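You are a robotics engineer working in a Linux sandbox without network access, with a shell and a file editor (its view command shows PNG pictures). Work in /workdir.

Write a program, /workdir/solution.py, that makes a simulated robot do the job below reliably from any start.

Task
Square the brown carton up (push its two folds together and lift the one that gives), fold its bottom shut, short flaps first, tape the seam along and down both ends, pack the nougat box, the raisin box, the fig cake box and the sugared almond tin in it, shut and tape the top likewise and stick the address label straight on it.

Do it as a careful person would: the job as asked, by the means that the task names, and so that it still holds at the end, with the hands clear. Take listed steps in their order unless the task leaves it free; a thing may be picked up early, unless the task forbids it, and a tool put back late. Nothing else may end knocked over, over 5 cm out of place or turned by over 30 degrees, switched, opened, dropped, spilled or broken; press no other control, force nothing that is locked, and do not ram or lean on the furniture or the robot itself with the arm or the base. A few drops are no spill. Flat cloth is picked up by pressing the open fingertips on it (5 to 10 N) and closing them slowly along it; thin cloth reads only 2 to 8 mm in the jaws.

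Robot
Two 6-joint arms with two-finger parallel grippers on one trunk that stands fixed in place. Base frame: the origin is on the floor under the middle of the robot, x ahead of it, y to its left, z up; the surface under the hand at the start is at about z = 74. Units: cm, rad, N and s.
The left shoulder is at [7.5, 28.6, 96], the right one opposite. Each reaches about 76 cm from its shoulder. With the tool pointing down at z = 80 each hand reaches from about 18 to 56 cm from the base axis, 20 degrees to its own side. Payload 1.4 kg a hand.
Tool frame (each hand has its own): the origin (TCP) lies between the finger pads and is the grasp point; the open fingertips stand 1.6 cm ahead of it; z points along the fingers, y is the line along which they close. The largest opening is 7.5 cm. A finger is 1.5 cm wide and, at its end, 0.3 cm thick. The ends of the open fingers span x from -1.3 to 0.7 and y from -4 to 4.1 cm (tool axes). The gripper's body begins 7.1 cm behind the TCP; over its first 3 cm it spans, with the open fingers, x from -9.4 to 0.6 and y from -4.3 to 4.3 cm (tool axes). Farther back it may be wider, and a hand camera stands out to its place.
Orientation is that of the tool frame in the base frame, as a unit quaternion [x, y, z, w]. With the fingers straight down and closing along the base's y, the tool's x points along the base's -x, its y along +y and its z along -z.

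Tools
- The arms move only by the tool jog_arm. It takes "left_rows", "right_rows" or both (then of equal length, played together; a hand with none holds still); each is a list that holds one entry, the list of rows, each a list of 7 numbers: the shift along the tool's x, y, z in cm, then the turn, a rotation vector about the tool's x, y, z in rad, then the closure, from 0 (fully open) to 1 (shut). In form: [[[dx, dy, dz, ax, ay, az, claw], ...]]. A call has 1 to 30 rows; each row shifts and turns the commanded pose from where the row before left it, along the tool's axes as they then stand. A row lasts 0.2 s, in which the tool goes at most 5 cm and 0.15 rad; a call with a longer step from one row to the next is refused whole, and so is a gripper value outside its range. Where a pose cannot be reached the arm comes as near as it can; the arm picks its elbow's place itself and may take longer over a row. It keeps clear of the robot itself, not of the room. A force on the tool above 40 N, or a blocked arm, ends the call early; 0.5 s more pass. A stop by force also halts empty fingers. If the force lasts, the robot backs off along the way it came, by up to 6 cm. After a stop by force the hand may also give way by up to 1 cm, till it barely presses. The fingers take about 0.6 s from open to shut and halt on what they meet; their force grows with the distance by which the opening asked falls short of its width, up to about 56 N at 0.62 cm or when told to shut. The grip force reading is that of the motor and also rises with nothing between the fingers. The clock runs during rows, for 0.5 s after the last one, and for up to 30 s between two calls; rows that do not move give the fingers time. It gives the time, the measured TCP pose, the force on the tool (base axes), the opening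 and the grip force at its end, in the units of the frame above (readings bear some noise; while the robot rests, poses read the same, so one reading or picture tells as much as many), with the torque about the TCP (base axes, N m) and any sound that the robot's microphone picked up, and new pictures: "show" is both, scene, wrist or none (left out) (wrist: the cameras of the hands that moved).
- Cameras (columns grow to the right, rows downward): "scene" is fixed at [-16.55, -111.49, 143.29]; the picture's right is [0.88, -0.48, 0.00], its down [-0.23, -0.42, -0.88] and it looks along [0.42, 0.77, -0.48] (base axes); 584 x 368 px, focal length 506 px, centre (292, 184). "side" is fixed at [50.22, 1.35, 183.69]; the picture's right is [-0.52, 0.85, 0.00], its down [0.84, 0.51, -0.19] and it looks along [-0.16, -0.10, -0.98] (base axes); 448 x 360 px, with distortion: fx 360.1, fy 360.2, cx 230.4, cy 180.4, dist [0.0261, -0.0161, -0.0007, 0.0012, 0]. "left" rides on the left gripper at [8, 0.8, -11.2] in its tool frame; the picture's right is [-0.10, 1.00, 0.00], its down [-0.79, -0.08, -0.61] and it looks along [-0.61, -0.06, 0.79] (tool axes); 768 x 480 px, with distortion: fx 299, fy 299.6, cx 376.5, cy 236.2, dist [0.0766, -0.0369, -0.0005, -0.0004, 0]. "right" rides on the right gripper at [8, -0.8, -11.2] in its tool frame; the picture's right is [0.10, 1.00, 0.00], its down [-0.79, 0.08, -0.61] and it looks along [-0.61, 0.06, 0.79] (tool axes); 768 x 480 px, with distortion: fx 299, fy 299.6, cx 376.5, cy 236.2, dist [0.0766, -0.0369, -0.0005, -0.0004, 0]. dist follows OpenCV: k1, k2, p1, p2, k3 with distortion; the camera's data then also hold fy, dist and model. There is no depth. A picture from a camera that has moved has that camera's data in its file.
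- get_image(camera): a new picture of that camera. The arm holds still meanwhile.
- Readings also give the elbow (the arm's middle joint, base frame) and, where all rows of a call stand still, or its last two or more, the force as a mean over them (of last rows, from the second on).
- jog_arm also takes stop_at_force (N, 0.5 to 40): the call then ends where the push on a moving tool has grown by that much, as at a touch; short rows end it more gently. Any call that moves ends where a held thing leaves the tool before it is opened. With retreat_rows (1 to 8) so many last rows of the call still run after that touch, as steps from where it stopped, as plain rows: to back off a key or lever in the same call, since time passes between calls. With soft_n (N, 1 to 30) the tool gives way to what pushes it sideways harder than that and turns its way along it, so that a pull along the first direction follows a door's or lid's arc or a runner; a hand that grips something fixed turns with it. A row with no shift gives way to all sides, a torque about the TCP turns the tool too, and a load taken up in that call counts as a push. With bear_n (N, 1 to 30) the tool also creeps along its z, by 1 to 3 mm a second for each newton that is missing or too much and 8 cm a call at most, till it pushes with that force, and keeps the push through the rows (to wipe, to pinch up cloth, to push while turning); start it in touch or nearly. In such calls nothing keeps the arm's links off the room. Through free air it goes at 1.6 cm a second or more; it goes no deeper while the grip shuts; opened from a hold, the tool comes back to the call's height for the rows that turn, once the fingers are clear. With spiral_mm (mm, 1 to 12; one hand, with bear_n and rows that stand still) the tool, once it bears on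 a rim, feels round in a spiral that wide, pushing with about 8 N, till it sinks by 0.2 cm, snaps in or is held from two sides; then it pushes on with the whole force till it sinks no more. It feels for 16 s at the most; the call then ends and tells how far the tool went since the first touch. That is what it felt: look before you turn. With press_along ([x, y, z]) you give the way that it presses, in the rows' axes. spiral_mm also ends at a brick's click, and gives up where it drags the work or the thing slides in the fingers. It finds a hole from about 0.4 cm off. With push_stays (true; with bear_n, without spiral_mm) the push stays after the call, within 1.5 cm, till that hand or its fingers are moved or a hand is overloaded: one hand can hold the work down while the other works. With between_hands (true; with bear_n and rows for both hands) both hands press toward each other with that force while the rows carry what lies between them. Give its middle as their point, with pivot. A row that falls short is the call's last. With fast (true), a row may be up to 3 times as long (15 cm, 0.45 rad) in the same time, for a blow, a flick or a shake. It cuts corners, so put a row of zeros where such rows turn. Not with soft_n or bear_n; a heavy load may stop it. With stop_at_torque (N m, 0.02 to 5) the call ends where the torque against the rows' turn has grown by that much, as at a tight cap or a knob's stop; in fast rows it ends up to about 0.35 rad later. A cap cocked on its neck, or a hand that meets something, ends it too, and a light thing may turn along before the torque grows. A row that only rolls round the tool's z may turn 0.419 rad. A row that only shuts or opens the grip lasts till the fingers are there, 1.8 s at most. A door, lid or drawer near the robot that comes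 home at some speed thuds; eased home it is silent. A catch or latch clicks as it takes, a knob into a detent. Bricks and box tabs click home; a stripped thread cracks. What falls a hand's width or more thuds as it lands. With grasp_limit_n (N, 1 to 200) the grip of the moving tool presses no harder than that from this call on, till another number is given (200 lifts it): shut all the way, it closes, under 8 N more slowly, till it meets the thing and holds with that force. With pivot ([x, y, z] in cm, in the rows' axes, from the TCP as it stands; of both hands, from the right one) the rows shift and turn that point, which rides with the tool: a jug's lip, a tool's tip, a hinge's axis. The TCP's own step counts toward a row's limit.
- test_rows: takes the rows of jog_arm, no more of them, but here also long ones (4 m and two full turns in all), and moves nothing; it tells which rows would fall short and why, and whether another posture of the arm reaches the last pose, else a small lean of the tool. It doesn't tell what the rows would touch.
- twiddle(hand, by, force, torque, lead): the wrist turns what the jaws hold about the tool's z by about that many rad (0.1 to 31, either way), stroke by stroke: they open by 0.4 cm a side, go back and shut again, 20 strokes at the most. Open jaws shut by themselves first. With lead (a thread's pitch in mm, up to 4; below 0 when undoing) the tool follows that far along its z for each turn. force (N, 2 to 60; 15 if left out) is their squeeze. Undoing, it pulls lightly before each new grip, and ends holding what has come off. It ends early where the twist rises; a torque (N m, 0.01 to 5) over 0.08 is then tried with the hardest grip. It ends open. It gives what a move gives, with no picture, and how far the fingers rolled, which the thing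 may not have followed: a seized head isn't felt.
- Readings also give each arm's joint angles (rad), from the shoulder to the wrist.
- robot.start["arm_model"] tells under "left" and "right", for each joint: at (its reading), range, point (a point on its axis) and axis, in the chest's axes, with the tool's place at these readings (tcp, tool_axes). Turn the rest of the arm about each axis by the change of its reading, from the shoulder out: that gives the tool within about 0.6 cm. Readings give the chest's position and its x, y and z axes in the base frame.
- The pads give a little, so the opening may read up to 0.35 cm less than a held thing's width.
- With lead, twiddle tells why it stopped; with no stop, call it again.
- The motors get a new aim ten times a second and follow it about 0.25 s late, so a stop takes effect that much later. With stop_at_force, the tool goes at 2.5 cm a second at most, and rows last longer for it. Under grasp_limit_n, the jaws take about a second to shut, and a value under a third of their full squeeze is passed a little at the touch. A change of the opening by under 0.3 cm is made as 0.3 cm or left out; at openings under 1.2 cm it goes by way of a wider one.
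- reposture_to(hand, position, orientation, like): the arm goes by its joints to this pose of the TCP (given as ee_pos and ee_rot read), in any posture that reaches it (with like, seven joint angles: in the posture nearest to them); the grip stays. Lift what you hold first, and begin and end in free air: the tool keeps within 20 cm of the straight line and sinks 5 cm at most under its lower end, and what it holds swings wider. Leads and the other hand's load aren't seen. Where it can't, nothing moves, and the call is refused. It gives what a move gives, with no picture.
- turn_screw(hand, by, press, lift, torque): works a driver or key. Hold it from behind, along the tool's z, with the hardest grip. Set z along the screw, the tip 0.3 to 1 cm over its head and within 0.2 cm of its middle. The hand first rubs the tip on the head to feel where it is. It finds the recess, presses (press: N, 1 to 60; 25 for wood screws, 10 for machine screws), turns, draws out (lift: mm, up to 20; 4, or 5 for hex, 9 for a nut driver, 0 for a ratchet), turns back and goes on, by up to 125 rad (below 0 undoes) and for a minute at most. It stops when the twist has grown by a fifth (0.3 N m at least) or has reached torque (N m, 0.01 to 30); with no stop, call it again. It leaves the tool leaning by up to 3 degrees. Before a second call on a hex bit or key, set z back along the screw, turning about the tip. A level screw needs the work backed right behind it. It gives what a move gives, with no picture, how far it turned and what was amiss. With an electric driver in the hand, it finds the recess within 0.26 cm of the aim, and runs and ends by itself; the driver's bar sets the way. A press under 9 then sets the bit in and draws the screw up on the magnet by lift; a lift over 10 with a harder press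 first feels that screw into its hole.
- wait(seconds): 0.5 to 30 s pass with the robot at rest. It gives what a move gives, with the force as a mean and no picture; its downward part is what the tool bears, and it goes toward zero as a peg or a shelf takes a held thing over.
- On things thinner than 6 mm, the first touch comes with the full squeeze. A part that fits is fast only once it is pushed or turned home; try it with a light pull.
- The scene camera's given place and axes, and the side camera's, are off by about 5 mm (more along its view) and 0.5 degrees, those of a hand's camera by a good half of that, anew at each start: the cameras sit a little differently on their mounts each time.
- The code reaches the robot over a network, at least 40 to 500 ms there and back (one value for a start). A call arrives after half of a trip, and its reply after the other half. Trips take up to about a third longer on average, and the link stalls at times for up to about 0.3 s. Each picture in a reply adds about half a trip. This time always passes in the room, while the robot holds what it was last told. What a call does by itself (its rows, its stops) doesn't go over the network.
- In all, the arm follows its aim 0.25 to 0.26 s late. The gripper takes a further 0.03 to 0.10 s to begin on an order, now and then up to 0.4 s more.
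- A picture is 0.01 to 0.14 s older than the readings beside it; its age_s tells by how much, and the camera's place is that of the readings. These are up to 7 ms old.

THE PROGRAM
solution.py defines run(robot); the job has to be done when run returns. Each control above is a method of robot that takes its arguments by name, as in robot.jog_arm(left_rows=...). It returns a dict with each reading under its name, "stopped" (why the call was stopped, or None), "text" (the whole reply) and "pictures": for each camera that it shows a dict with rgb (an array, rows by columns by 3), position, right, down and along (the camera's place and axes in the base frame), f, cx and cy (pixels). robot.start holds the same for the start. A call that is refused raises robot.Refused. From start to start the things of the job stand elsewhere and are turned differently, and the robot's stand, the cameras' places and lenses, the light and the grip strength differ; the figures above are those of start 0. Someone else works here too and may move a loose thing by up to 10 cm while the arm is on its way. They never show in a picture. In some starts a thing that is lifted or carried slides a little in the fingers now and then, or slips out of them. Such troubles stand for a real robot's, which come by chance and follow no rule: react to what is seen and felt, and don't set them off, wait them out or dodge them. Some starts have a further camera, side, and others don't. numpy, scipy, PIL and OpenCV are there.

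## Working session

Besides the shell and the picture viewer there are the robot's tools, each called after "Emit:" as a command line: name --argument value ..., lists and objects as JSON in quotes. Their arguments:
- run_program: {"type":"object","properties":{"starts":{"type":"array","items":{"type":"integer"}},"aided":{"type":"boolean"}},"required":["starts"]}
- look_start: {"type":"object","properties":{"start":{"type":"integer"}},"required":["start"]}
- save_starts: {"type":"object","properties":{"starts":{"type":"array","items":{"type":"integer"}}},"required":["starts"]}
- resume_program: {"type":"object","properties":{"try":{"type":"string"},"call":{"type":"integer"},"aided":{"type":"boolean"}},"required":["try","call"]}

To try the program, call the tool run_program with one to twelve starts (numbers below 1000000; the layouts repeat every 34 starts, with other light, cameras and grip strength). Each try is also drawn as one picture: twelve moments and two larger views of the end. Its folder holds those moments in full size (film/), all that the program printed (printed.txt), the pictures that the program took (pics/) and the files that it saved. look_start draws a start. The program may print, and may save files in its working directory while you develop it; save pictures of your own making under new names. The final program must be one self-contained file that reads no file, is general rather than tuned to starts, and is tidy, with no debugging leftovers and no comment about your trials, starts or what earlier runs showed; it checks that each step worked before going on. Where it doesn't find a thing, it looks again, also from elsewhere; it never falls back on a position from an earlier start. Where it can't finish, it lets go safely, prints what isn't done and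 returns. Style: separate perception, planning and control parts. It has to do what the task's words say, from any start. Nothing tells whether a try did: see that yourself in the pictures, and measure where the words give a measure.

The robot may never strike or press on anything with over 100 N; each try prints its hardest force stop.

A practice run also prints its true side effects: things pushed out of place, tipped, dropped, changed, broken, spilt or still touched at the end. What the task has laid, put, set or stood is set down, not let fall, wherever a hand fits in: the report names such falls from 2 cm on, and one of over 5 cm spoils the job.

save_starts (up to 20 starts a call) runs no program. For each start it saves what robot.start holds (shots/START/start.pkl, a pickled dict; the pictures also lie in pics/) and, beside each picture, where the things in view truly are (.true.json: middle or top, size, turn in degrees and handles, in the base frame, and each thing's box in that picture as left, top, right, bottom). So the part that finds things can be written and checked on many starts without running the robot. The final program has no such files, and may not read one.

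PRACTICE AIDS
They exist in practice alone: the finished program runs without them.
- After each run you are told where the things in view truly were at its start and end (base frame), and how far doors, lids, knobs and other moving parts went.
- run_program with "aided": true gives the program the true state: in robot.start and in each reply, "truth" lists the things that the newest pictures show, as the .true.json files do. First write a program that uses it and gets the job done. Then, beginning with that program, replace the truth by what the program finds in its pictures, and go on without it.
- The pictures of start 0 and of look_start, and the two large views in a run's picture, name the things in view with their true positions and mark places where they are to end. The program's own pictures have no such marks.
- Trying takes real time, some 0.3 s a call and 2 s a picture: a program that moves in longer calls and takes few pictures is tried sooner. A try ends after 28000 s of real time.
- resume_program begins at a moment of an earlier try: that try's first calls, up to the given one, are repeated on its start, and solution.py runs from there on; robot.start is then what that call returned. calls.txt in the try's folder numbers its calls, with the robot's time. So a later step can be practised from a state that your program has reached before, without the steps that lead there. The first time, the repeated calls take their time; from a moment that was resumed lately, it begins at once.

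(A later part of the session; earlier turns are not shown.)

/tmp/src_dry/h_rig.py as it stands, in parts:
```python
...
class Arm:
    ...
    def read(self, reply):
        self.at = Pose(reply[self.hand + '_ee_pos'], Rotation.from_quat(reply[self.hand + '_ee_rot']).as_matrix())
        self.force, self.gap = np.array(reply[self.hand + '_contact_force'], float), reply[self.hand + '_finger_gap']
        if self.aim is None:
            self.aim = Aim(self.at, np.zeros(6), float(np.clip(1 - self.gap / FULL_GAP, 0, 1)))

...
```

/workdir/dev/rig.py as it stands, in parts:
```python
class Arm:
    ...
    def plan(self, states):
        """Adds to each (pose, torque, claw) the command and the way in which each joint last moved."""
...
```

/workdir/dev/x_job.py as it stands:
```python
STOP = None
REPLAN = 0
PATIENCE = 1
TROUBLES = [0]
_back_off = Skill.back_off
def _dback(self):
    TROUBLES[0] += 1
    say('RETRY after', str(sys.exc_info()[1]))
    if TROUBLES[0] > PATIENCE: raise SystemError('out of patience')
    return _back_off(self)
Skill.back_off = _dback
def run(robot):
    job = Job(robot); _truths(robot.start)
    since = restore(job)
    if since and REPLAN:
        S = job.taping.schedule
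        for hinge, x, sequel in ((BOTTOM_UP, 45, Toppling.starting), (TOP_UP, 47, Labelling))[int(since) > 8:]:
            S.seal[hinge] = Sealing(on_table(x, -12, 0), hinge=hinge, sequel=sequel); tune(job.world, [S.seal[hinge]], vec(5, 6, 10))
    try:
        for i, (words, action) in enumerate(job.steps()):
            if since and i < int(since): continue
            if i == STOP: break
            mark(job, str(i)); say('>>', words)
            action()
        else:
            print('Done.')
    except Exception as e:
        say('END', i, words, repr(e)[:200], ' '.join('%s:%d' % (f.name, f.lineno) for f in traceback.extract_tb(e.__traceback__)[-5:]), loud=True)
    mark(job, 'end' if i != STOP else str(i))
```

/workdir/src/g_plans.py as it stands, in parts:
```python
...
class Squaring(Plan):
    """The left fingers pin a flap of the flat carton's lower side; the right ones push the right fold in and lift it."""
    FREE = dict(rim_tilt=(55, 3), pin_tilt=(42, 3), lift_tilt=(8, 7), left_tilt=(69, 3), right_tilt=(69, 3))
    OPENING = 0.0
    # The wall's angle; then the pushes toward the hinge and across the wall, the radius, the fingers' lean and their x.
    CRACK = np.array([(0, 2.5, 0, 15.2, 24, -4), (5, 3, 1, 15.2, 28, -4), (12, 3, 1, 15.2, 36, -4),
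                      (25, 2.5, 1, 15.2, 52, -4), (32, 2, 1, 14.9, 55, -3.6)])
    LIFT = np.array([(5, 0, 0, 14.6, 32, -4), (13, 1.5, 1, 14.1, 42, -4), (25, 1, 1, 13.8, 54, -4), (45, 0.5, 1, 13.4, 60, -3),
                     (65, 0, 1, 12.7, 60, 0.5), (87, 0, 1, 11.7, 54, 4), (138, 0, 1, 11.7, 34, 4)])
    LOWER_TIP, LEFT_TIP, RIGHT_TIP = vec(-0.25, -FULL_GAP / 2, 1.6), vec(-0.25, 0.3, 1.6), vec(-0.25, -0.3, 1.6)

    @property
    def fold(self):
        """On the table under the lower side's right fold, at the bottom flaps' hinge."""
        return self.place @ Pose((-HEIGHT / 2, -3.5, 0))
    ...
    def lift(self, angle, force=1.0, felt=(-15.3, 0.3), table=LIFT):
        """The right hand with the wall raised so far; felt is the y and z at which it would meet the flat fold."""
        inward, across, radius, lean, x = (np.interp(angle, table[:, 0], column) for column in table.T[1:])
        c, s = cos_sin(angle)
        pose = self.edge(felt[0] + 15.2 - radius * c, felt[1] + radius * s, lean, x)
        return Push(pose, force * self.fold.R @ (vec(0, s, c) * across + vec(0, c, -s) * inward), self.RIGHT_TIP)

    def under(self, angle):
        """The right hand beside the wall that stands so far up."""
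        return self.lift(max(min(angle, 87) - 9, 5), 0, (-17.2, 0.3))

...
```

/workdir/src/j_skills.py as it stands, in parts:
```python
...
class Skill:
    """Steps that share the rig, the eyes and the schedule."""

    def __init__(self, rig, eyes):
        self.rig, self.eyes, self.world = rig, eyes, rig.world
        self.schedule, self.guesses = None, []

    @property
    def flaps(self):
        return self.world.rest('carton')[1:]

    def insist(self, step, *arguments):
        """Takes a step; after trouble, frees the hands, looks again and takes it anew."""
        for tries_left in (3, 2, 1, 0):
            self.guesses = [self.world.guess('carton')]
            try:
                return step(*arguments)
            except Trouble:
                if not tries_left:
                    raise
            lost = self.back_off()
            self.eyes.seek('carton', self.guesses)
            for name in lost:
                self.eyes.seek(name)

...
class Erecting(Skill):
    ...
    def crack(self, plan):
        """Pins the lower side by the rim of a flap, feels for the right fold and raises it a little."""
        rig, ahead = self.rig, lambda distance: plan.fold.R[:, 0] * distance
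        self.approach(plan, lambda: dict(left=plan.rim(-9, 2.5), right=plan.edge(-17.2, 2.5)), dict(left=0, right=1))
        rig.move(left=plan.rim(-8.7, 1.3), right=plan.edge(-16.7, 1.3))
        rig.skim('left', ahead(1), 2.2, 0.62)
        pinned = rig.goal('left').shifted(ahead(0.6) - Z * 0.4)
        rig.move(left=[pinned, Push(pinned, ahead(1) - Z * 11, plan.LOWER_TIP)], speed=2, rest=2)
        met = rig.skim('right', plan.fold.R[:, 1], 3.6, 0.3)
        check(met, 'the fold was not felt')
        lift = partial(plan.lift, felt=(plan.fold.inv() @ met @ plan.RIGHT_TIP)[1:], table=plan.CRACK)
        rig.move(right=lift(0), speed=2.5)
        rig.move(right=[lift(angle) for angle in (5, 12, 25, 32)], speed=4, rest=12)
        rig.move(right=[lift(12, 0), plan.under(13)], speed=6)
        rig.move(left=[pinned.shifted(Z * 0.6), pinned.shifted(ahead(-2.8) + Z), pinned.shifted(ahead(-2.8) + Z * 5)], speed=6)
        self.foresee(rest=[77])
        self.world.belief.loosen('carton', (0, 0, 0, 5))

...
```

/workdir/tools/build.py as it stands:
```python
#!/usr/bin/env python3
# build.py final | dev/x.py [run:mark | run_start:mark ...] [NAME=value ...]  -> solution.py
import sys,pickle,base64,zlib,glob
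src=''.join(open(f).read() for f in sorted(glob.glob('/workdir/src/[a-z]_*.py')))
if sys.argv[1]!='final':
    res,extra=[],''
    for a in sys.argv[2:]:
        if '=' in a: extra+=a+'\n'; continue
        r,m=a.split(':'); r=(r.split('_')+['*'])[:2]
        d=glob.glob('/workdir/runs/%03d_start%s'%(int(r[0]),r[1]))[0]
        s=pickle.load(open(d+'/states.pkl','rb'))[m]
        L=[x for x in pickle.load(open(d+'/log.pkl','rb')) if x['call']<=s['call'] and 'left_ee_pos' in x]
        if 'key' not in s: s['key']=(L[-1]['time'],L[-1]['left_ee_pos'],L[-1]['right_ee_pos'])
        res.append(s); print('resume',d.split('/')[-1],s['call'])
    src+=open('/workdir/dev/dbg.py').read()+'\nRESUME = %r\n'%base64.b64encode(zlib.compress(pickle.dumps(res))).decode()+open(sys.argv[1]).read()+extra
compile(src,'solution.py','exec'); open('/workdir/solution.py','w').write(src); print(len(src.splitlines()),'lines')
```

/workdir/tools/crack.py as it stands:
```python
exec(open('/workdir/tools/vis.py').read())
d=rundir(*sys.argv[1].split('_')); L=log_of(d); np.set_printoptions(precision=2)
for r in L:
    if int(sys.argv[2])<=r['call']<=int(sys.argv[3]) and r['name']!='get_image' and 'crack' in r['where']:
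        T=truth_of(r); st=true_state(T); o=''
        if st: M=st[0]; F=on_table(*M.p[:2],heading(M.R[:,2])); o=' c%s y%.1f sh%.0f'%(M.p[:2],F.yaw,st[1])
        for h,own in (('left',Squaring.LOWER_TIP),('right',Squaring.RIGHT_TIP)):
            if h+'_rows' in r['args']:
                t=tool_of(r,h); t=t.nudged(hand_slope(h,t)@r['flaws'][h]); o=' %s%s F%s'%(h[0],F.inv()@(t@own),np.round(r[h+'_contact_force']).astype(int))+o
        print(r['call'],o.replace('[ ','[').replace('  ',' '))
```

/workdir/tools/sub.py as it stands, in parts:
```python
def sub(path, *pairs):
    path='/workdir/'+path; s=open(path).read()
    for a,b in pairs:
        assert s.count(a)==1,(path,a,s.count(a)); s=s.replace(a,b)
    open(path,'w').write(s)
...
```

```bash
cd /workdir && for r in 100 101 102; do echo run $r; python3 tools/crack.py $r 0 400 2>/dev/null| grep -A14 -m1 "F\[.* [3-9]\]" | cut -c1-90; done; python3 tools/crack.py 106 168 183; python3 tools/crack.py 106 242 254
```

```text
run 100
run 101
78  l[-13.68  5.59  0.01] F[-1 3 3] c[49.  -10.88] y-4.2 sh88
79  l[-13.58  5.48  0.01] F[-2 2 3] c[49.  -10.88] y-4.2 sh88
80  l[-13.57  5.45 -0. ] F[-3 2 5] c[49.  -10.88] y-4.2 sh88
81  l[-13.52  5.1  0.65] F[0 -1 0] c[49.  -10.88] y-4.2 sh88
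82  l[-13.26  5.   0.63] F[-1 1 1] c[49.  -10.88] y-4.2 sh88
83  l[-12.95  5.09  0.67] F[-1 1 0] c[49.  -10.88] y-4.2 sh88
84  l[-12.65  5.03  0.83] F[-2 1 0] c[49.  -10.88] y-4.2 sh88
85  l[-12.35  5.2  0.8 ] F[0 1 1] c[49.  -10.88] y-4.2 sh88
86  l[-12.24  5.14  0.67] F[0 2 1] c[49.07 -10.9 ] y-4.5 sh88
87  l[-12.23  5.07  0.67] F[-1 1 1] c[49.22 -10.94] y-5.5 sh88
88  l[-12.19  4.9  0.7 ] F[0 0 0] c[49.44 -10.97] y-6.0 sh88
89  l[-12.11  4.75  0.02] F[-3 2 8] c[49.72 -11.05] y-6.5 sh88
90  r[-8.96 -20.57  1.13] F[0 0 0] c[49.72 -11.06] y-6.6 sh88
91  r[-9.03 -20.57  0.94] F[0 -1 0] c[49.72 -11.06] y-6.6 sh88
92  r[-9.22 -20.53  0.49] F[-1 1 1] c[49.72 -11.06] y-6.6 sh88
run 102
79  l[-13.72 10.88 -0.29] F[-2 1 4] c[49.04 -10.76] y-10.7 sh88
80  l[-13.58 10.67  0.59] F[-1 1 1] c[49.04 -10.76] y-10.7 sh88
81  l[-13.34 10.72  0.17] F[0 1 1] c[49.04 -10.76] y-10.7 sh88
82  l[-12.98 10.81  0.28] F[-2 1 0] c[49.04 -10.76] y-10.7 sh88
83  l[-12.65 10.78  0.37] F[-1 1 1] c[49.04 -10.76] y-10.7 sh88
84  l[-12.44 10.67  0.3 ] F[0 1 1] c[49.04 -10.77] y-10.8 sh88
85  l[-12.17 10.74  0.27] F[0 1 1] c[49.04 -10.77] y-10.8 sh88
86  l[-12.08 10.6  0.26] F[-1 1 2] c[49.13 -10.83] y-11.8 sh88
87  l[-12.06 10.45  0.19] F[-1 1 1] c[49.22 -10.87] y-12.7 sh88
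88  l[-12.2  10.13 -0.32] F[-3 0 13] c[49.51 -11.11] y-13.9 sh88
89  r[-8.61 -20.66  1.18] F[-1 0 0] c[49.52 -11.11] y-14.0 sh88
90  r[-8.35 -20.65  1.27] F[-2 0 1] c[49.52 -11.11] y-13.8 sh88
91  r[-8.48 -20.63  1.09] F[-1 0 0] c[49.52 -11.11] y-13.8 sh88
92  r[-8.55 -20.65  0.81] F[0 0 1] c[49.52 -11.11] y-14.0 sh88
93  r[-8.59 -20.69  0.51] F[-1 0 0] c[49.52 -11.11] y-14.0 sh88
168  l[-13.65 10.72  0.34] F[0 1 1] c[49.81 -12.7 ] y-2.6 sh88
169  l[-13.63 10.66  0.12] F[-1 2 0] c[49.81 -12.7 ] y-2.6 sh88
170  l[-13.69 10.7  -0.15] F[0 1 1] c[49.81 -12.7 ] y-2.6 sh88
171  l[-13.68 10.68 -0.17] F[-2 1 2] c[49.81 -12.7 ] y-2.6 sh88
172  l[-13.68 10.68 -0.19] F[-2 2 4] c[49.81 -12.7 ] y-2.6 sh88
173  l[-13.7  10.66  0.95] F[-1 0 1] c[49.81 -12.7 ] y-2.6 sh88
174  l[-13.52 10.55  0.18] F[0 1 0] c[49.81 -12.7 ] y-2.6 sh88
175  l[-13.27 10.68  0.21] F[1 1 1] c[49.81 -12.7 ] y-2.6 sh88
176  l[-12.93 10.61  0.34] F[-1 0 0] c[49.81 -12.7 ] y-2.6 sh88
177  l[-12.65 10.52  0.5 ] F[-1 1 1] c[49.81 -12.7 ] y-2.6 sh88
178  l[-12.39 10.66  0.47] F[-1 1 1] c[49.81 -12.7 ] y-2.6 sh88
179  l[-11.97 10.58  0.51] F[-1 1 1] c[49.81 -12.7 ] y-2.6 sh88
180  l[-11.94 10.51  0.26] F[0 0 0] c[49.85 -12.67] y-3.1 sh88
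181  l[-11.98 10.5  -0.11] F[-2 1 12] c[50.11 -12.86] y-4.2 sh88
182  r[-8.89 -20.59  1.26] F[0 0 0] c[50.11 -12.86] y-4.2 sh88
183  r[-9.02 -20.59  1.21] F[0 -1 1] c[50.11 -12.86] y-4.2 sh88
242  l[-13.69 10.71  0.44] F[0 -1 0] c[50.16 -12.89] y-4.4 sh88
243  l[-13.68 10.75  0.19] F[-1 0 2] c[50.16 -12.89] y-4.4 sh88
244  l[-13.76 10.81 -0.22] F[-1 1 2] c[50.16 -12.89] y-4.4 sh88
245  l[-13.76 10.82 -0.23] F[-2 1 4] c[50.16 -12.89] y-4.4 sh88
246  l[-13.76 10.81 -0.24] F[-5 3 4] c[50.16 -12.89] y-4.4 sh88
247  l[-13.77 10.88  0.57] F[-1 0 1] c[50.16 -12.89] y-4.4 sh88
248  l[-13.58 10.83  0.18] F[-2 1 1] c[50.16 -12.89] y-4.4 sh88
249  l[-13.25 10.88  0.24] F[-1 1 0] c[50.16 -12.89] y-4.4 sh88
250  l[-12.92 10.98  0.33] F[-1 1 0] c[50.16 -12.89] y-4.4 sh88
251  l[-12.65 10.87  0.46] F[-1 1 1] c[50.16 -12.89] y-4.4 sh88
252  l[-12.39 10.82  0.49] F[0 1 1] c[50.16 -12.89] y-4.4 sh88
253  l[-12.13 10.88  0.33] F[0 1 1] c[50.16 -12.89] y-4.4 sh88
254  l[-11.86 10.87  0.35] F[-1 1 2] c[50.2 -12.9] y-4.5 sh88
```

```bash
cd /workdir && python3 tools/crack.py 102 94 125; for a in 198 270 341; do python3 tools/crack.py 106 $a $((a+8)); done
```

```text
94  r[-8.56 -20.65  0.22] F[-1 1 2] c[49.52 -11.12] y-13.9 sh88
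95  r[-8.51 -20.61  0.01] F[-1 0 0] c[49.52 -11.12] y-13.9 sh88
96  r[-8.51 -20.6  -0.04] F[-2 0 4] c[49.52 -11.12] y-13.9 sh88
97  r[-8.5 -20.63 -0.06] F[-3 0 5] c[49.52 -11.12] y-13.9 sh88
98  r[-7.31 -20.57  0.64] F[0 -1 2] c[49.52 -11.12] y-13.9 sh88
99  r[-7.69 -20.34  0.19] F[1 -1 2] c[49.52 -11.12] y-13.9 sh88
100  r[-7.82 -20.06  0.18] F[0 0 0] c[49.52 -11.12] y-13.9 sh88
101  r[-7.88 -19.81  0.17] F[-1 0 0] c[49.52 -11.12] y-13.9 sh88
102  r[-7.94 -19.54  0.19] F[0 -2 0] c[49.52 -11.12] y-13.9 sh88
103  r[-7.98 -19.27  0.16] F[0 1 0] c[49.52 -11.12] y-13.9 sh88
104  r[-8.08 -18.98  0.2 ] F[0 -1 0] c[49.52 -11.12] y-13.9 sh88
105  r[-8.12 -18.74  0.19] F[0 -1 0] c[49.53 -11.12] y-13.8 sh88
106  r[-8.12 -18.67  0.1 ] F[0 -1 0] c[49.53 -11.12] y-13.8 sh88
107  r[-8.09 -18.61  0.02] F[0 -4 2] c[49.54 -11.12] y-13.9 sh88
108  r[-8.1 -18.58  0.02] F[2 -3 2] c[49.54 -11.12] y-13.9 sh88
109  r[-8.11 -18.65  0.16] F[1 -2 -1] c[49.54 -11.12] y-13.9 sh87
110  r[-8.19 -17.34  7.69] F[0 -1 -3] c[49.89 -9.94] y-13.7 sh57
111  r[-8.3 -20.74  1.61] F[-2 0 0] c[49.62 -10.97] y-13.9 sh80
112  l[-15.05 10.29  4.72] F[-1 0 -1] c[49.61 -10.95] y-13.6 sh80
198  r[-8.6 -19.02  0.18] F[1 0 0] c[50.13 -12.86] y-4.2 sh88
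199  r[-8.57 -18.87  0.19] F[2 -2 -1] c[50.13 -12.86] y-4.2 sh88
200  r[-8.57 -18.85  0.19] F[1 -2 0] c[50.13 -12.86] y-4.2 sh88
201  r[-8.57 -18.83  0.16] F[1 -3 -1] c[50.13 -12.86] y-4.2 sh88
202  r[-8.58 -18.88  0.26] F[0 -1 -1] c[50.13 -12.86] y-4.2 sh88
203  r[-8.58 -15.85  8.31] F[0 -1 -1] c[50.13 -12.86] y-4.2 sh88
204  r[-8.95 -20.53  1.64] F[-2 1 1] c[50.13 -12.86] y-4.2 sh88
205  l[-14.58 10.4  4.97] F[1 0 0] c[50.16 -12.89] y-4.3 sh88
270  r[-8.98 -18.94  0.3 ] F[0 0 -1] c[50.43 -13.06] y-5.5 sh88
271  r[-8.93 -18.9  0.26] F[1 -1 0] c[50.43 -13.06] y-5.5 sh88
272  r[-8.92 -18.86  0.18] F[0 -2 0] c[50.43 -13.06] y-5.5 sh88
273  r[-8.87 -18.83  0.1 ] F[2 -3 1] c[50.43 -13.06] y-5.5 sh88
274  r[-8.91 -18.9  0.25] F[-1 0 0] c[50.43 -13.06] y-5.5 sh88
275  r[-8.97 -15.74  8.07] F[-1 0 -1] c[50.43 -13.06] y-5.5 sh88
276  r[-9.04 -20.43  1.66] F[-1 0 1] c[50.43 -13.06] y-5.5 sh88
277  l[-14.58 10.84  4.76] F[0 0 -2] c[50.47 -13.11] y-5.7 sh88
341  r[-9.34 -18.9  0.28] F[2 -1 -1] c[50.75 -13.29] y-7.0 sh88
342  r[-9.32 -18.89  0.23] F[0 -1 0] c[50.75 -13.29] y-7.0 sh88
343  r[-9.29 -18.84  0.13] F[-1 -1 1] c[50.75 -13.29] y-7.0 sh88
344  r[-9.27 -18.83  0.1 ] F[1 -3 1] c[50.75 -13.29] y-7.0 sh88
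345  r[-9.27 -18.88  0.26] F[0 -2 -1] c[50.76 -13.28] y-7.0 sh88
346  r[-9.06 -15.79  8.16] F[0 0 0] c[50.76 -13.29] y-7.0 sh88
347  r[-9.24 -20.31  1.67] F[0 1 1] c[50.77 -13.29] y-7.0 sh88
348  l[-14.62 10.58  4.67] F[0 0 -2] c[50.79 -13.2 ] y-7.4 sh88
```

```bash
cd /workdir && python3 - <<'E'
exec(open('/workdir/tools/sub.py').read())
sub('src/g_plans.py',("""[(0, 2.5, 0, 15.2, 24, -4), (5, 3, 1, 15.2, 28, -4), (12, 3, 1, 15.2, 36, -4),
                      (25, 2.5, 1, 15.2, 52, -4), (32, 2, 1, 14.9, 55, -3.6)]""","""[(0, 5, 0, 15.2, 24, -4), (5, 5.5, 1, 15.2, 28, -4), (12, 5, 1, 15.2, 36, -4),
                      (25, 3.5, 1, 15.2, 52, -4), (32, 2.5, 1, 14.9, 55, -3.6)]"""))
sub('src/j_skills.py',("        self.schedule, self.guesses = None, []","        self.schedule, self.guesses, self.attempt = None, [], 0"),
("        for tries_left in (3, 2, 1, 0):\n","        for self.attempt in range(self.ATTEMPTS):\n"),("                if not tries_left:\n","                if self.attempt == self.ATTEMPTS - 1:\n"),
('the eyes and the schedule."""\n','the eyes and the schedule."""\n    ATTEMPTS = 5\n'),
("        lift = partial(plan.lift, felt=","        lift = partial(plan.lift, force=1 + 0.25 * self.attempt, felt="),("[lift(12, 0), plan.under(13)]","[lift(12, force=0), plan.under(13)]"))
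E
cat /tmp/dry1.txt | cut -c1-220; python3 tools/build.py dev/x_job.py 106:2 STOP=None PATIENCE=2
```

```text
23 sim 1141 calls 468 pics 203 cpu 49 fig(31,31) rai(31,22) sug(40,31) slidelr1.0 draw2/8!0 bring bring | 
0 sim 1099 calls 451 pics 197 cpu 46 fig(28,41) sug(37,41) slidelr1.0 bring bring | 
1 sim 1071 calls 438 pics 194 cpu 38 fig(31,45) slidelr1.0 bring bring | 
2 sim 1144 calls 474 pics 203 cpu 48 fig(30,31) nou(43,31) rai(48,20) sug(29,22) slidelr1.0 bring bring | 
3 sim 1142 calls 473 pics 208 cpu 50 fig(30,27) sug(42,45) nou(43,31) slidelr0.8 slidelr1.0 bring bring | 
4 sim 1112 calls 463 pics 200 cpu 40 fig(35,46) sug(45,45) slidelr1.0 bring fig(41,34) bring | 
5 sim 1097 calls 452 pics 195 cpu 41 sug(30,45) slidel1.0 bring fig(39,30) bring | 
6 sim 1132 calls 465 pics 200 cpu 43 fig(31,44) sug(41,45) slidelr1.0 bring fig(37,30) bring | take324 l thing:-0.7
8 sim 1083 calls 440 pics 192 cpu 43 fig(31,49) slidel1.0 bring bring | 
9 sim 1100 calls 451 pics 197 cpu 41 fig(36,44) sug(34,33) slidelr1.0 bring bring | 
11 sim 1104 calls 452 pics 197 cpu 46 fig(40,46) slidelr1.0 bring sug(43,27)!2 bring | 
12 sim 1152 calls 476 pics 203 cpu 43 fig(35,41) nou(38,32) sug(44,41) rai(34,21) slidelr1.0 bring bring | 
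13 sim 1128 calls 465 pics 200 cpu 44 fig(36,41) sug(45,41) nou(49,28) slidelr1.0 bring bring | take324 l thing:0.2
14 sim 1160 calls 484 pics 206 cpu 51 fig(41,36) nou(50,32)!2 rai(41,21) sug(50,20) slidelr1.0 draw2/8!0 bring rai(42,35) | 
15 sim 1145 calls 475 pics 203 cpu 43 fig(36,41) nou(40,17) sug(45,40) slidelr1.0 bring fig(45,18) bring | 
16 sim 1140 calls 473 pics 203 cpu 52 fig(31,30) nou(44,30) rai(28,19) sug(47,17)!2 slidelr1.0 bring bring | 
resume 106_start38 57
2820 lines
```

Emit:
resume_program --try "runs/106_start38" --call 57 --aided true

```text
start 38: the program ran to its end; ended at 552 s after 270 calls; force stops 0; side effects: none; picture: runs/107_start38/film.png
truly, at the start (base frame, cm): brown carton middle [43.4, -6.1, 74.2], turned -66.0 degrees; nougat box middle [40.1, 35.7, 75.2], turned -11.0 degrees; brown carton inside top [39.5, -7.8, 81.8], turned -66.0 degrees; raisin box middle [33.5, 25.7, 75.8], turned 76.0 degrees; fig cake box middle [38.0, 13.7, 75.5], turned -26.0 degrees; sugared almond tin middle [50.4, 13.6, 76.9], turned -109.0 degrees; address label middle [59.6, 22.3, 81.5], turned -100.0 degrees; brown carton left bottom flap middle [34.4, -6.2, 74.8], turned to 0.0 degrees (shut 90.0, open 0.0); brown carton front bottom flap middle [35.5, -9.6, 74.2], turned to 0.0 degrees (shut 90.0, open 0.0); brown carton left wall middle [42.0, -2.9, 74.8], turned to 2.0 degrees (shut 90.0, open 0.0); brown carton left top flap middle [49.5, 0.4, 74.8], turned to 0.0 degrees (shut 90.0, open 0.0); brown carton back bottom flap middle [41.5, -23.3, 75.1], turned to 0.0 degrees (shut 90.0, open 0.0); brown carton front top flap middle [51.3, -2.7, 74.2], turned to 0.0 degrees (shut 90.0, open 0.0); brown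 carton back wall middle [49.4, -19.9, 75.1], turned to 178.0 degrees (shut 90.0, open 0.0); brown carton right bottom flap middle [43.2, -26.4, 74.4], turned to -0.0 degrees (shut 90.0, open 0.0); brown carton right wall middle [50.8, -23.1, 74.4], turned to 2.0 degrees (shut 90.0, open 0.0)
truly, at the end (base frame, cm): brown carton middle [54.8, -30.0, 74.2], turned -117.0 degrees; nougat box middle [40.1, 35.7, 75.2], turned -11.0 degrees; brown carton inside top [51.0, -28.1, 81.8], turned -117.0 degrees; raisin box middle [33.5, 25.7, 75.8], turned 76.0 degrees; fig cake box middle [35.1, 46.0, 75.5], turned 0.0 degrees; sugared almond tin middle [43.7, 45.2, 76.9], turned -19.0 degrees; address label middle [59.6, 22.3, 81.5], turned -100.0 degrees; brown carton back bottom flap middle [47.1, -26.0, 89.7], turned to -3.0 degrees (shut 90.0, open 0.0); brown carton right bottom flap middle [42.4, -36.3, 81.9], turned to -0.3 degrees (shut 90.0, open 0.0); brown carton back wall middle [54.8, -29.9, 89.5], turned to 89.6 degrees (shut 90.0, open 0.0); brown carton left bottom flap middle [52.5, -16.4, 81.9], turned to 1.2 degrees (shut 90.0, open 0.0); brown carton front bottom flap middle [47.1, -26.1, 74.3], turned to 1.2 degrees (shut 90.0, open 0.0); brown carton right wall middle [49.8, -40.0, 81.9], turned to 90.4 degrees (shut 90.0, open 0.0); label feeder middle [62.2, 21.8, 77.7], turned -100.0 degrees; brown carton left wall middle [59.9, -20.0, 81.9], turned to 90.4 degrees (shut 90.0, open 0.0); brown carton back top flap middle [62.5, -33.8, 89.6], turned to -0.9 degrees (shut 90.0, open 0.0)
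truly, parts that move: brown carton left bottom flap turns from 90 (shut) to 0 (open) degrees: 0 at the start, -0.2 to 2.2 on the way, 1.2 at the end; brown carton front bottom flap turns from 90 (shut) to 0 (open) degrees: 0 at the start, -0.5 to 5.7 on the way, 1.2 at the end; brown carton left wall turns from 90 (shut) to 0 (open) degrees: 2 at the start, 2 to 135 on the way, 90.4 at the end; brown carton left top flap turns from 90 (shut) to 0 (open) degrees: 0 at the start, 0 to 4.5 on the way, 3.8 at the end; brown carton back bottom flap turns from 90 (shut) to 0 (open) degrees: 0 at the start, -8.1 to 0 on the way, -3 at the end; brown carton front top flap turns from 90 (shut) to 0 (open) degrees: 0 at the start, 0 to 0.5 on the way, 0.5 at the end; brown carton back wall turns from 90 (shut) to 0 (open) degrees: 178 at the start, 45 to 178 on the way, 89.6 at the end; brown carton right bottom flap turns from 90 (shut) to 0 (open) degrees: -0 at the start, -3.7 to 2.3 on the way, -0.3 at the end
#137 TROUBLE the flat carton has not opened raise_wall:2206 square:2181 insist:2069 TRUE [49.6 -12.7 74.7] z-axis -3/0 sh 88 T[0 0 nan 0] B[-0 -0 1 -0]
#269 TROUBLE the left hand cannot reach its place seek:2021 approach:2124 roll_up:2232 TRUE [54.8 -30 81.9] z-axis -27/0 sh -0 T[4 -1 nan nan] B[1 -3 -0 1]
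#280 !! right row 1 (row 1: joint 4 at its end (1 is at the shoulder); short by 0.7 cm and 0.017 rad) back_off:2103 insist:2073 run:2813
#280 TROUBLE a hand fell short of its goal back_off:2103 insist:2073 run:2813 TRUE [54.8 -30 81.9] z-axis -27/0 sh -0 T[nan -1 -0 nan] B[1 -3 -0 1]
#322 TROUBLE the left hand cannot reach its place seek:2021 insist:2074 run:2813 TRUE [54.8 -30 81.9] z-axis -27/0 sh -0 T[4 -1 nan nan] B[1 -3 -0 1]
#327 END 3 stand it bottom up Trouble('the carton is not to be seen') run:2813 insist:2074 seek:2024
```

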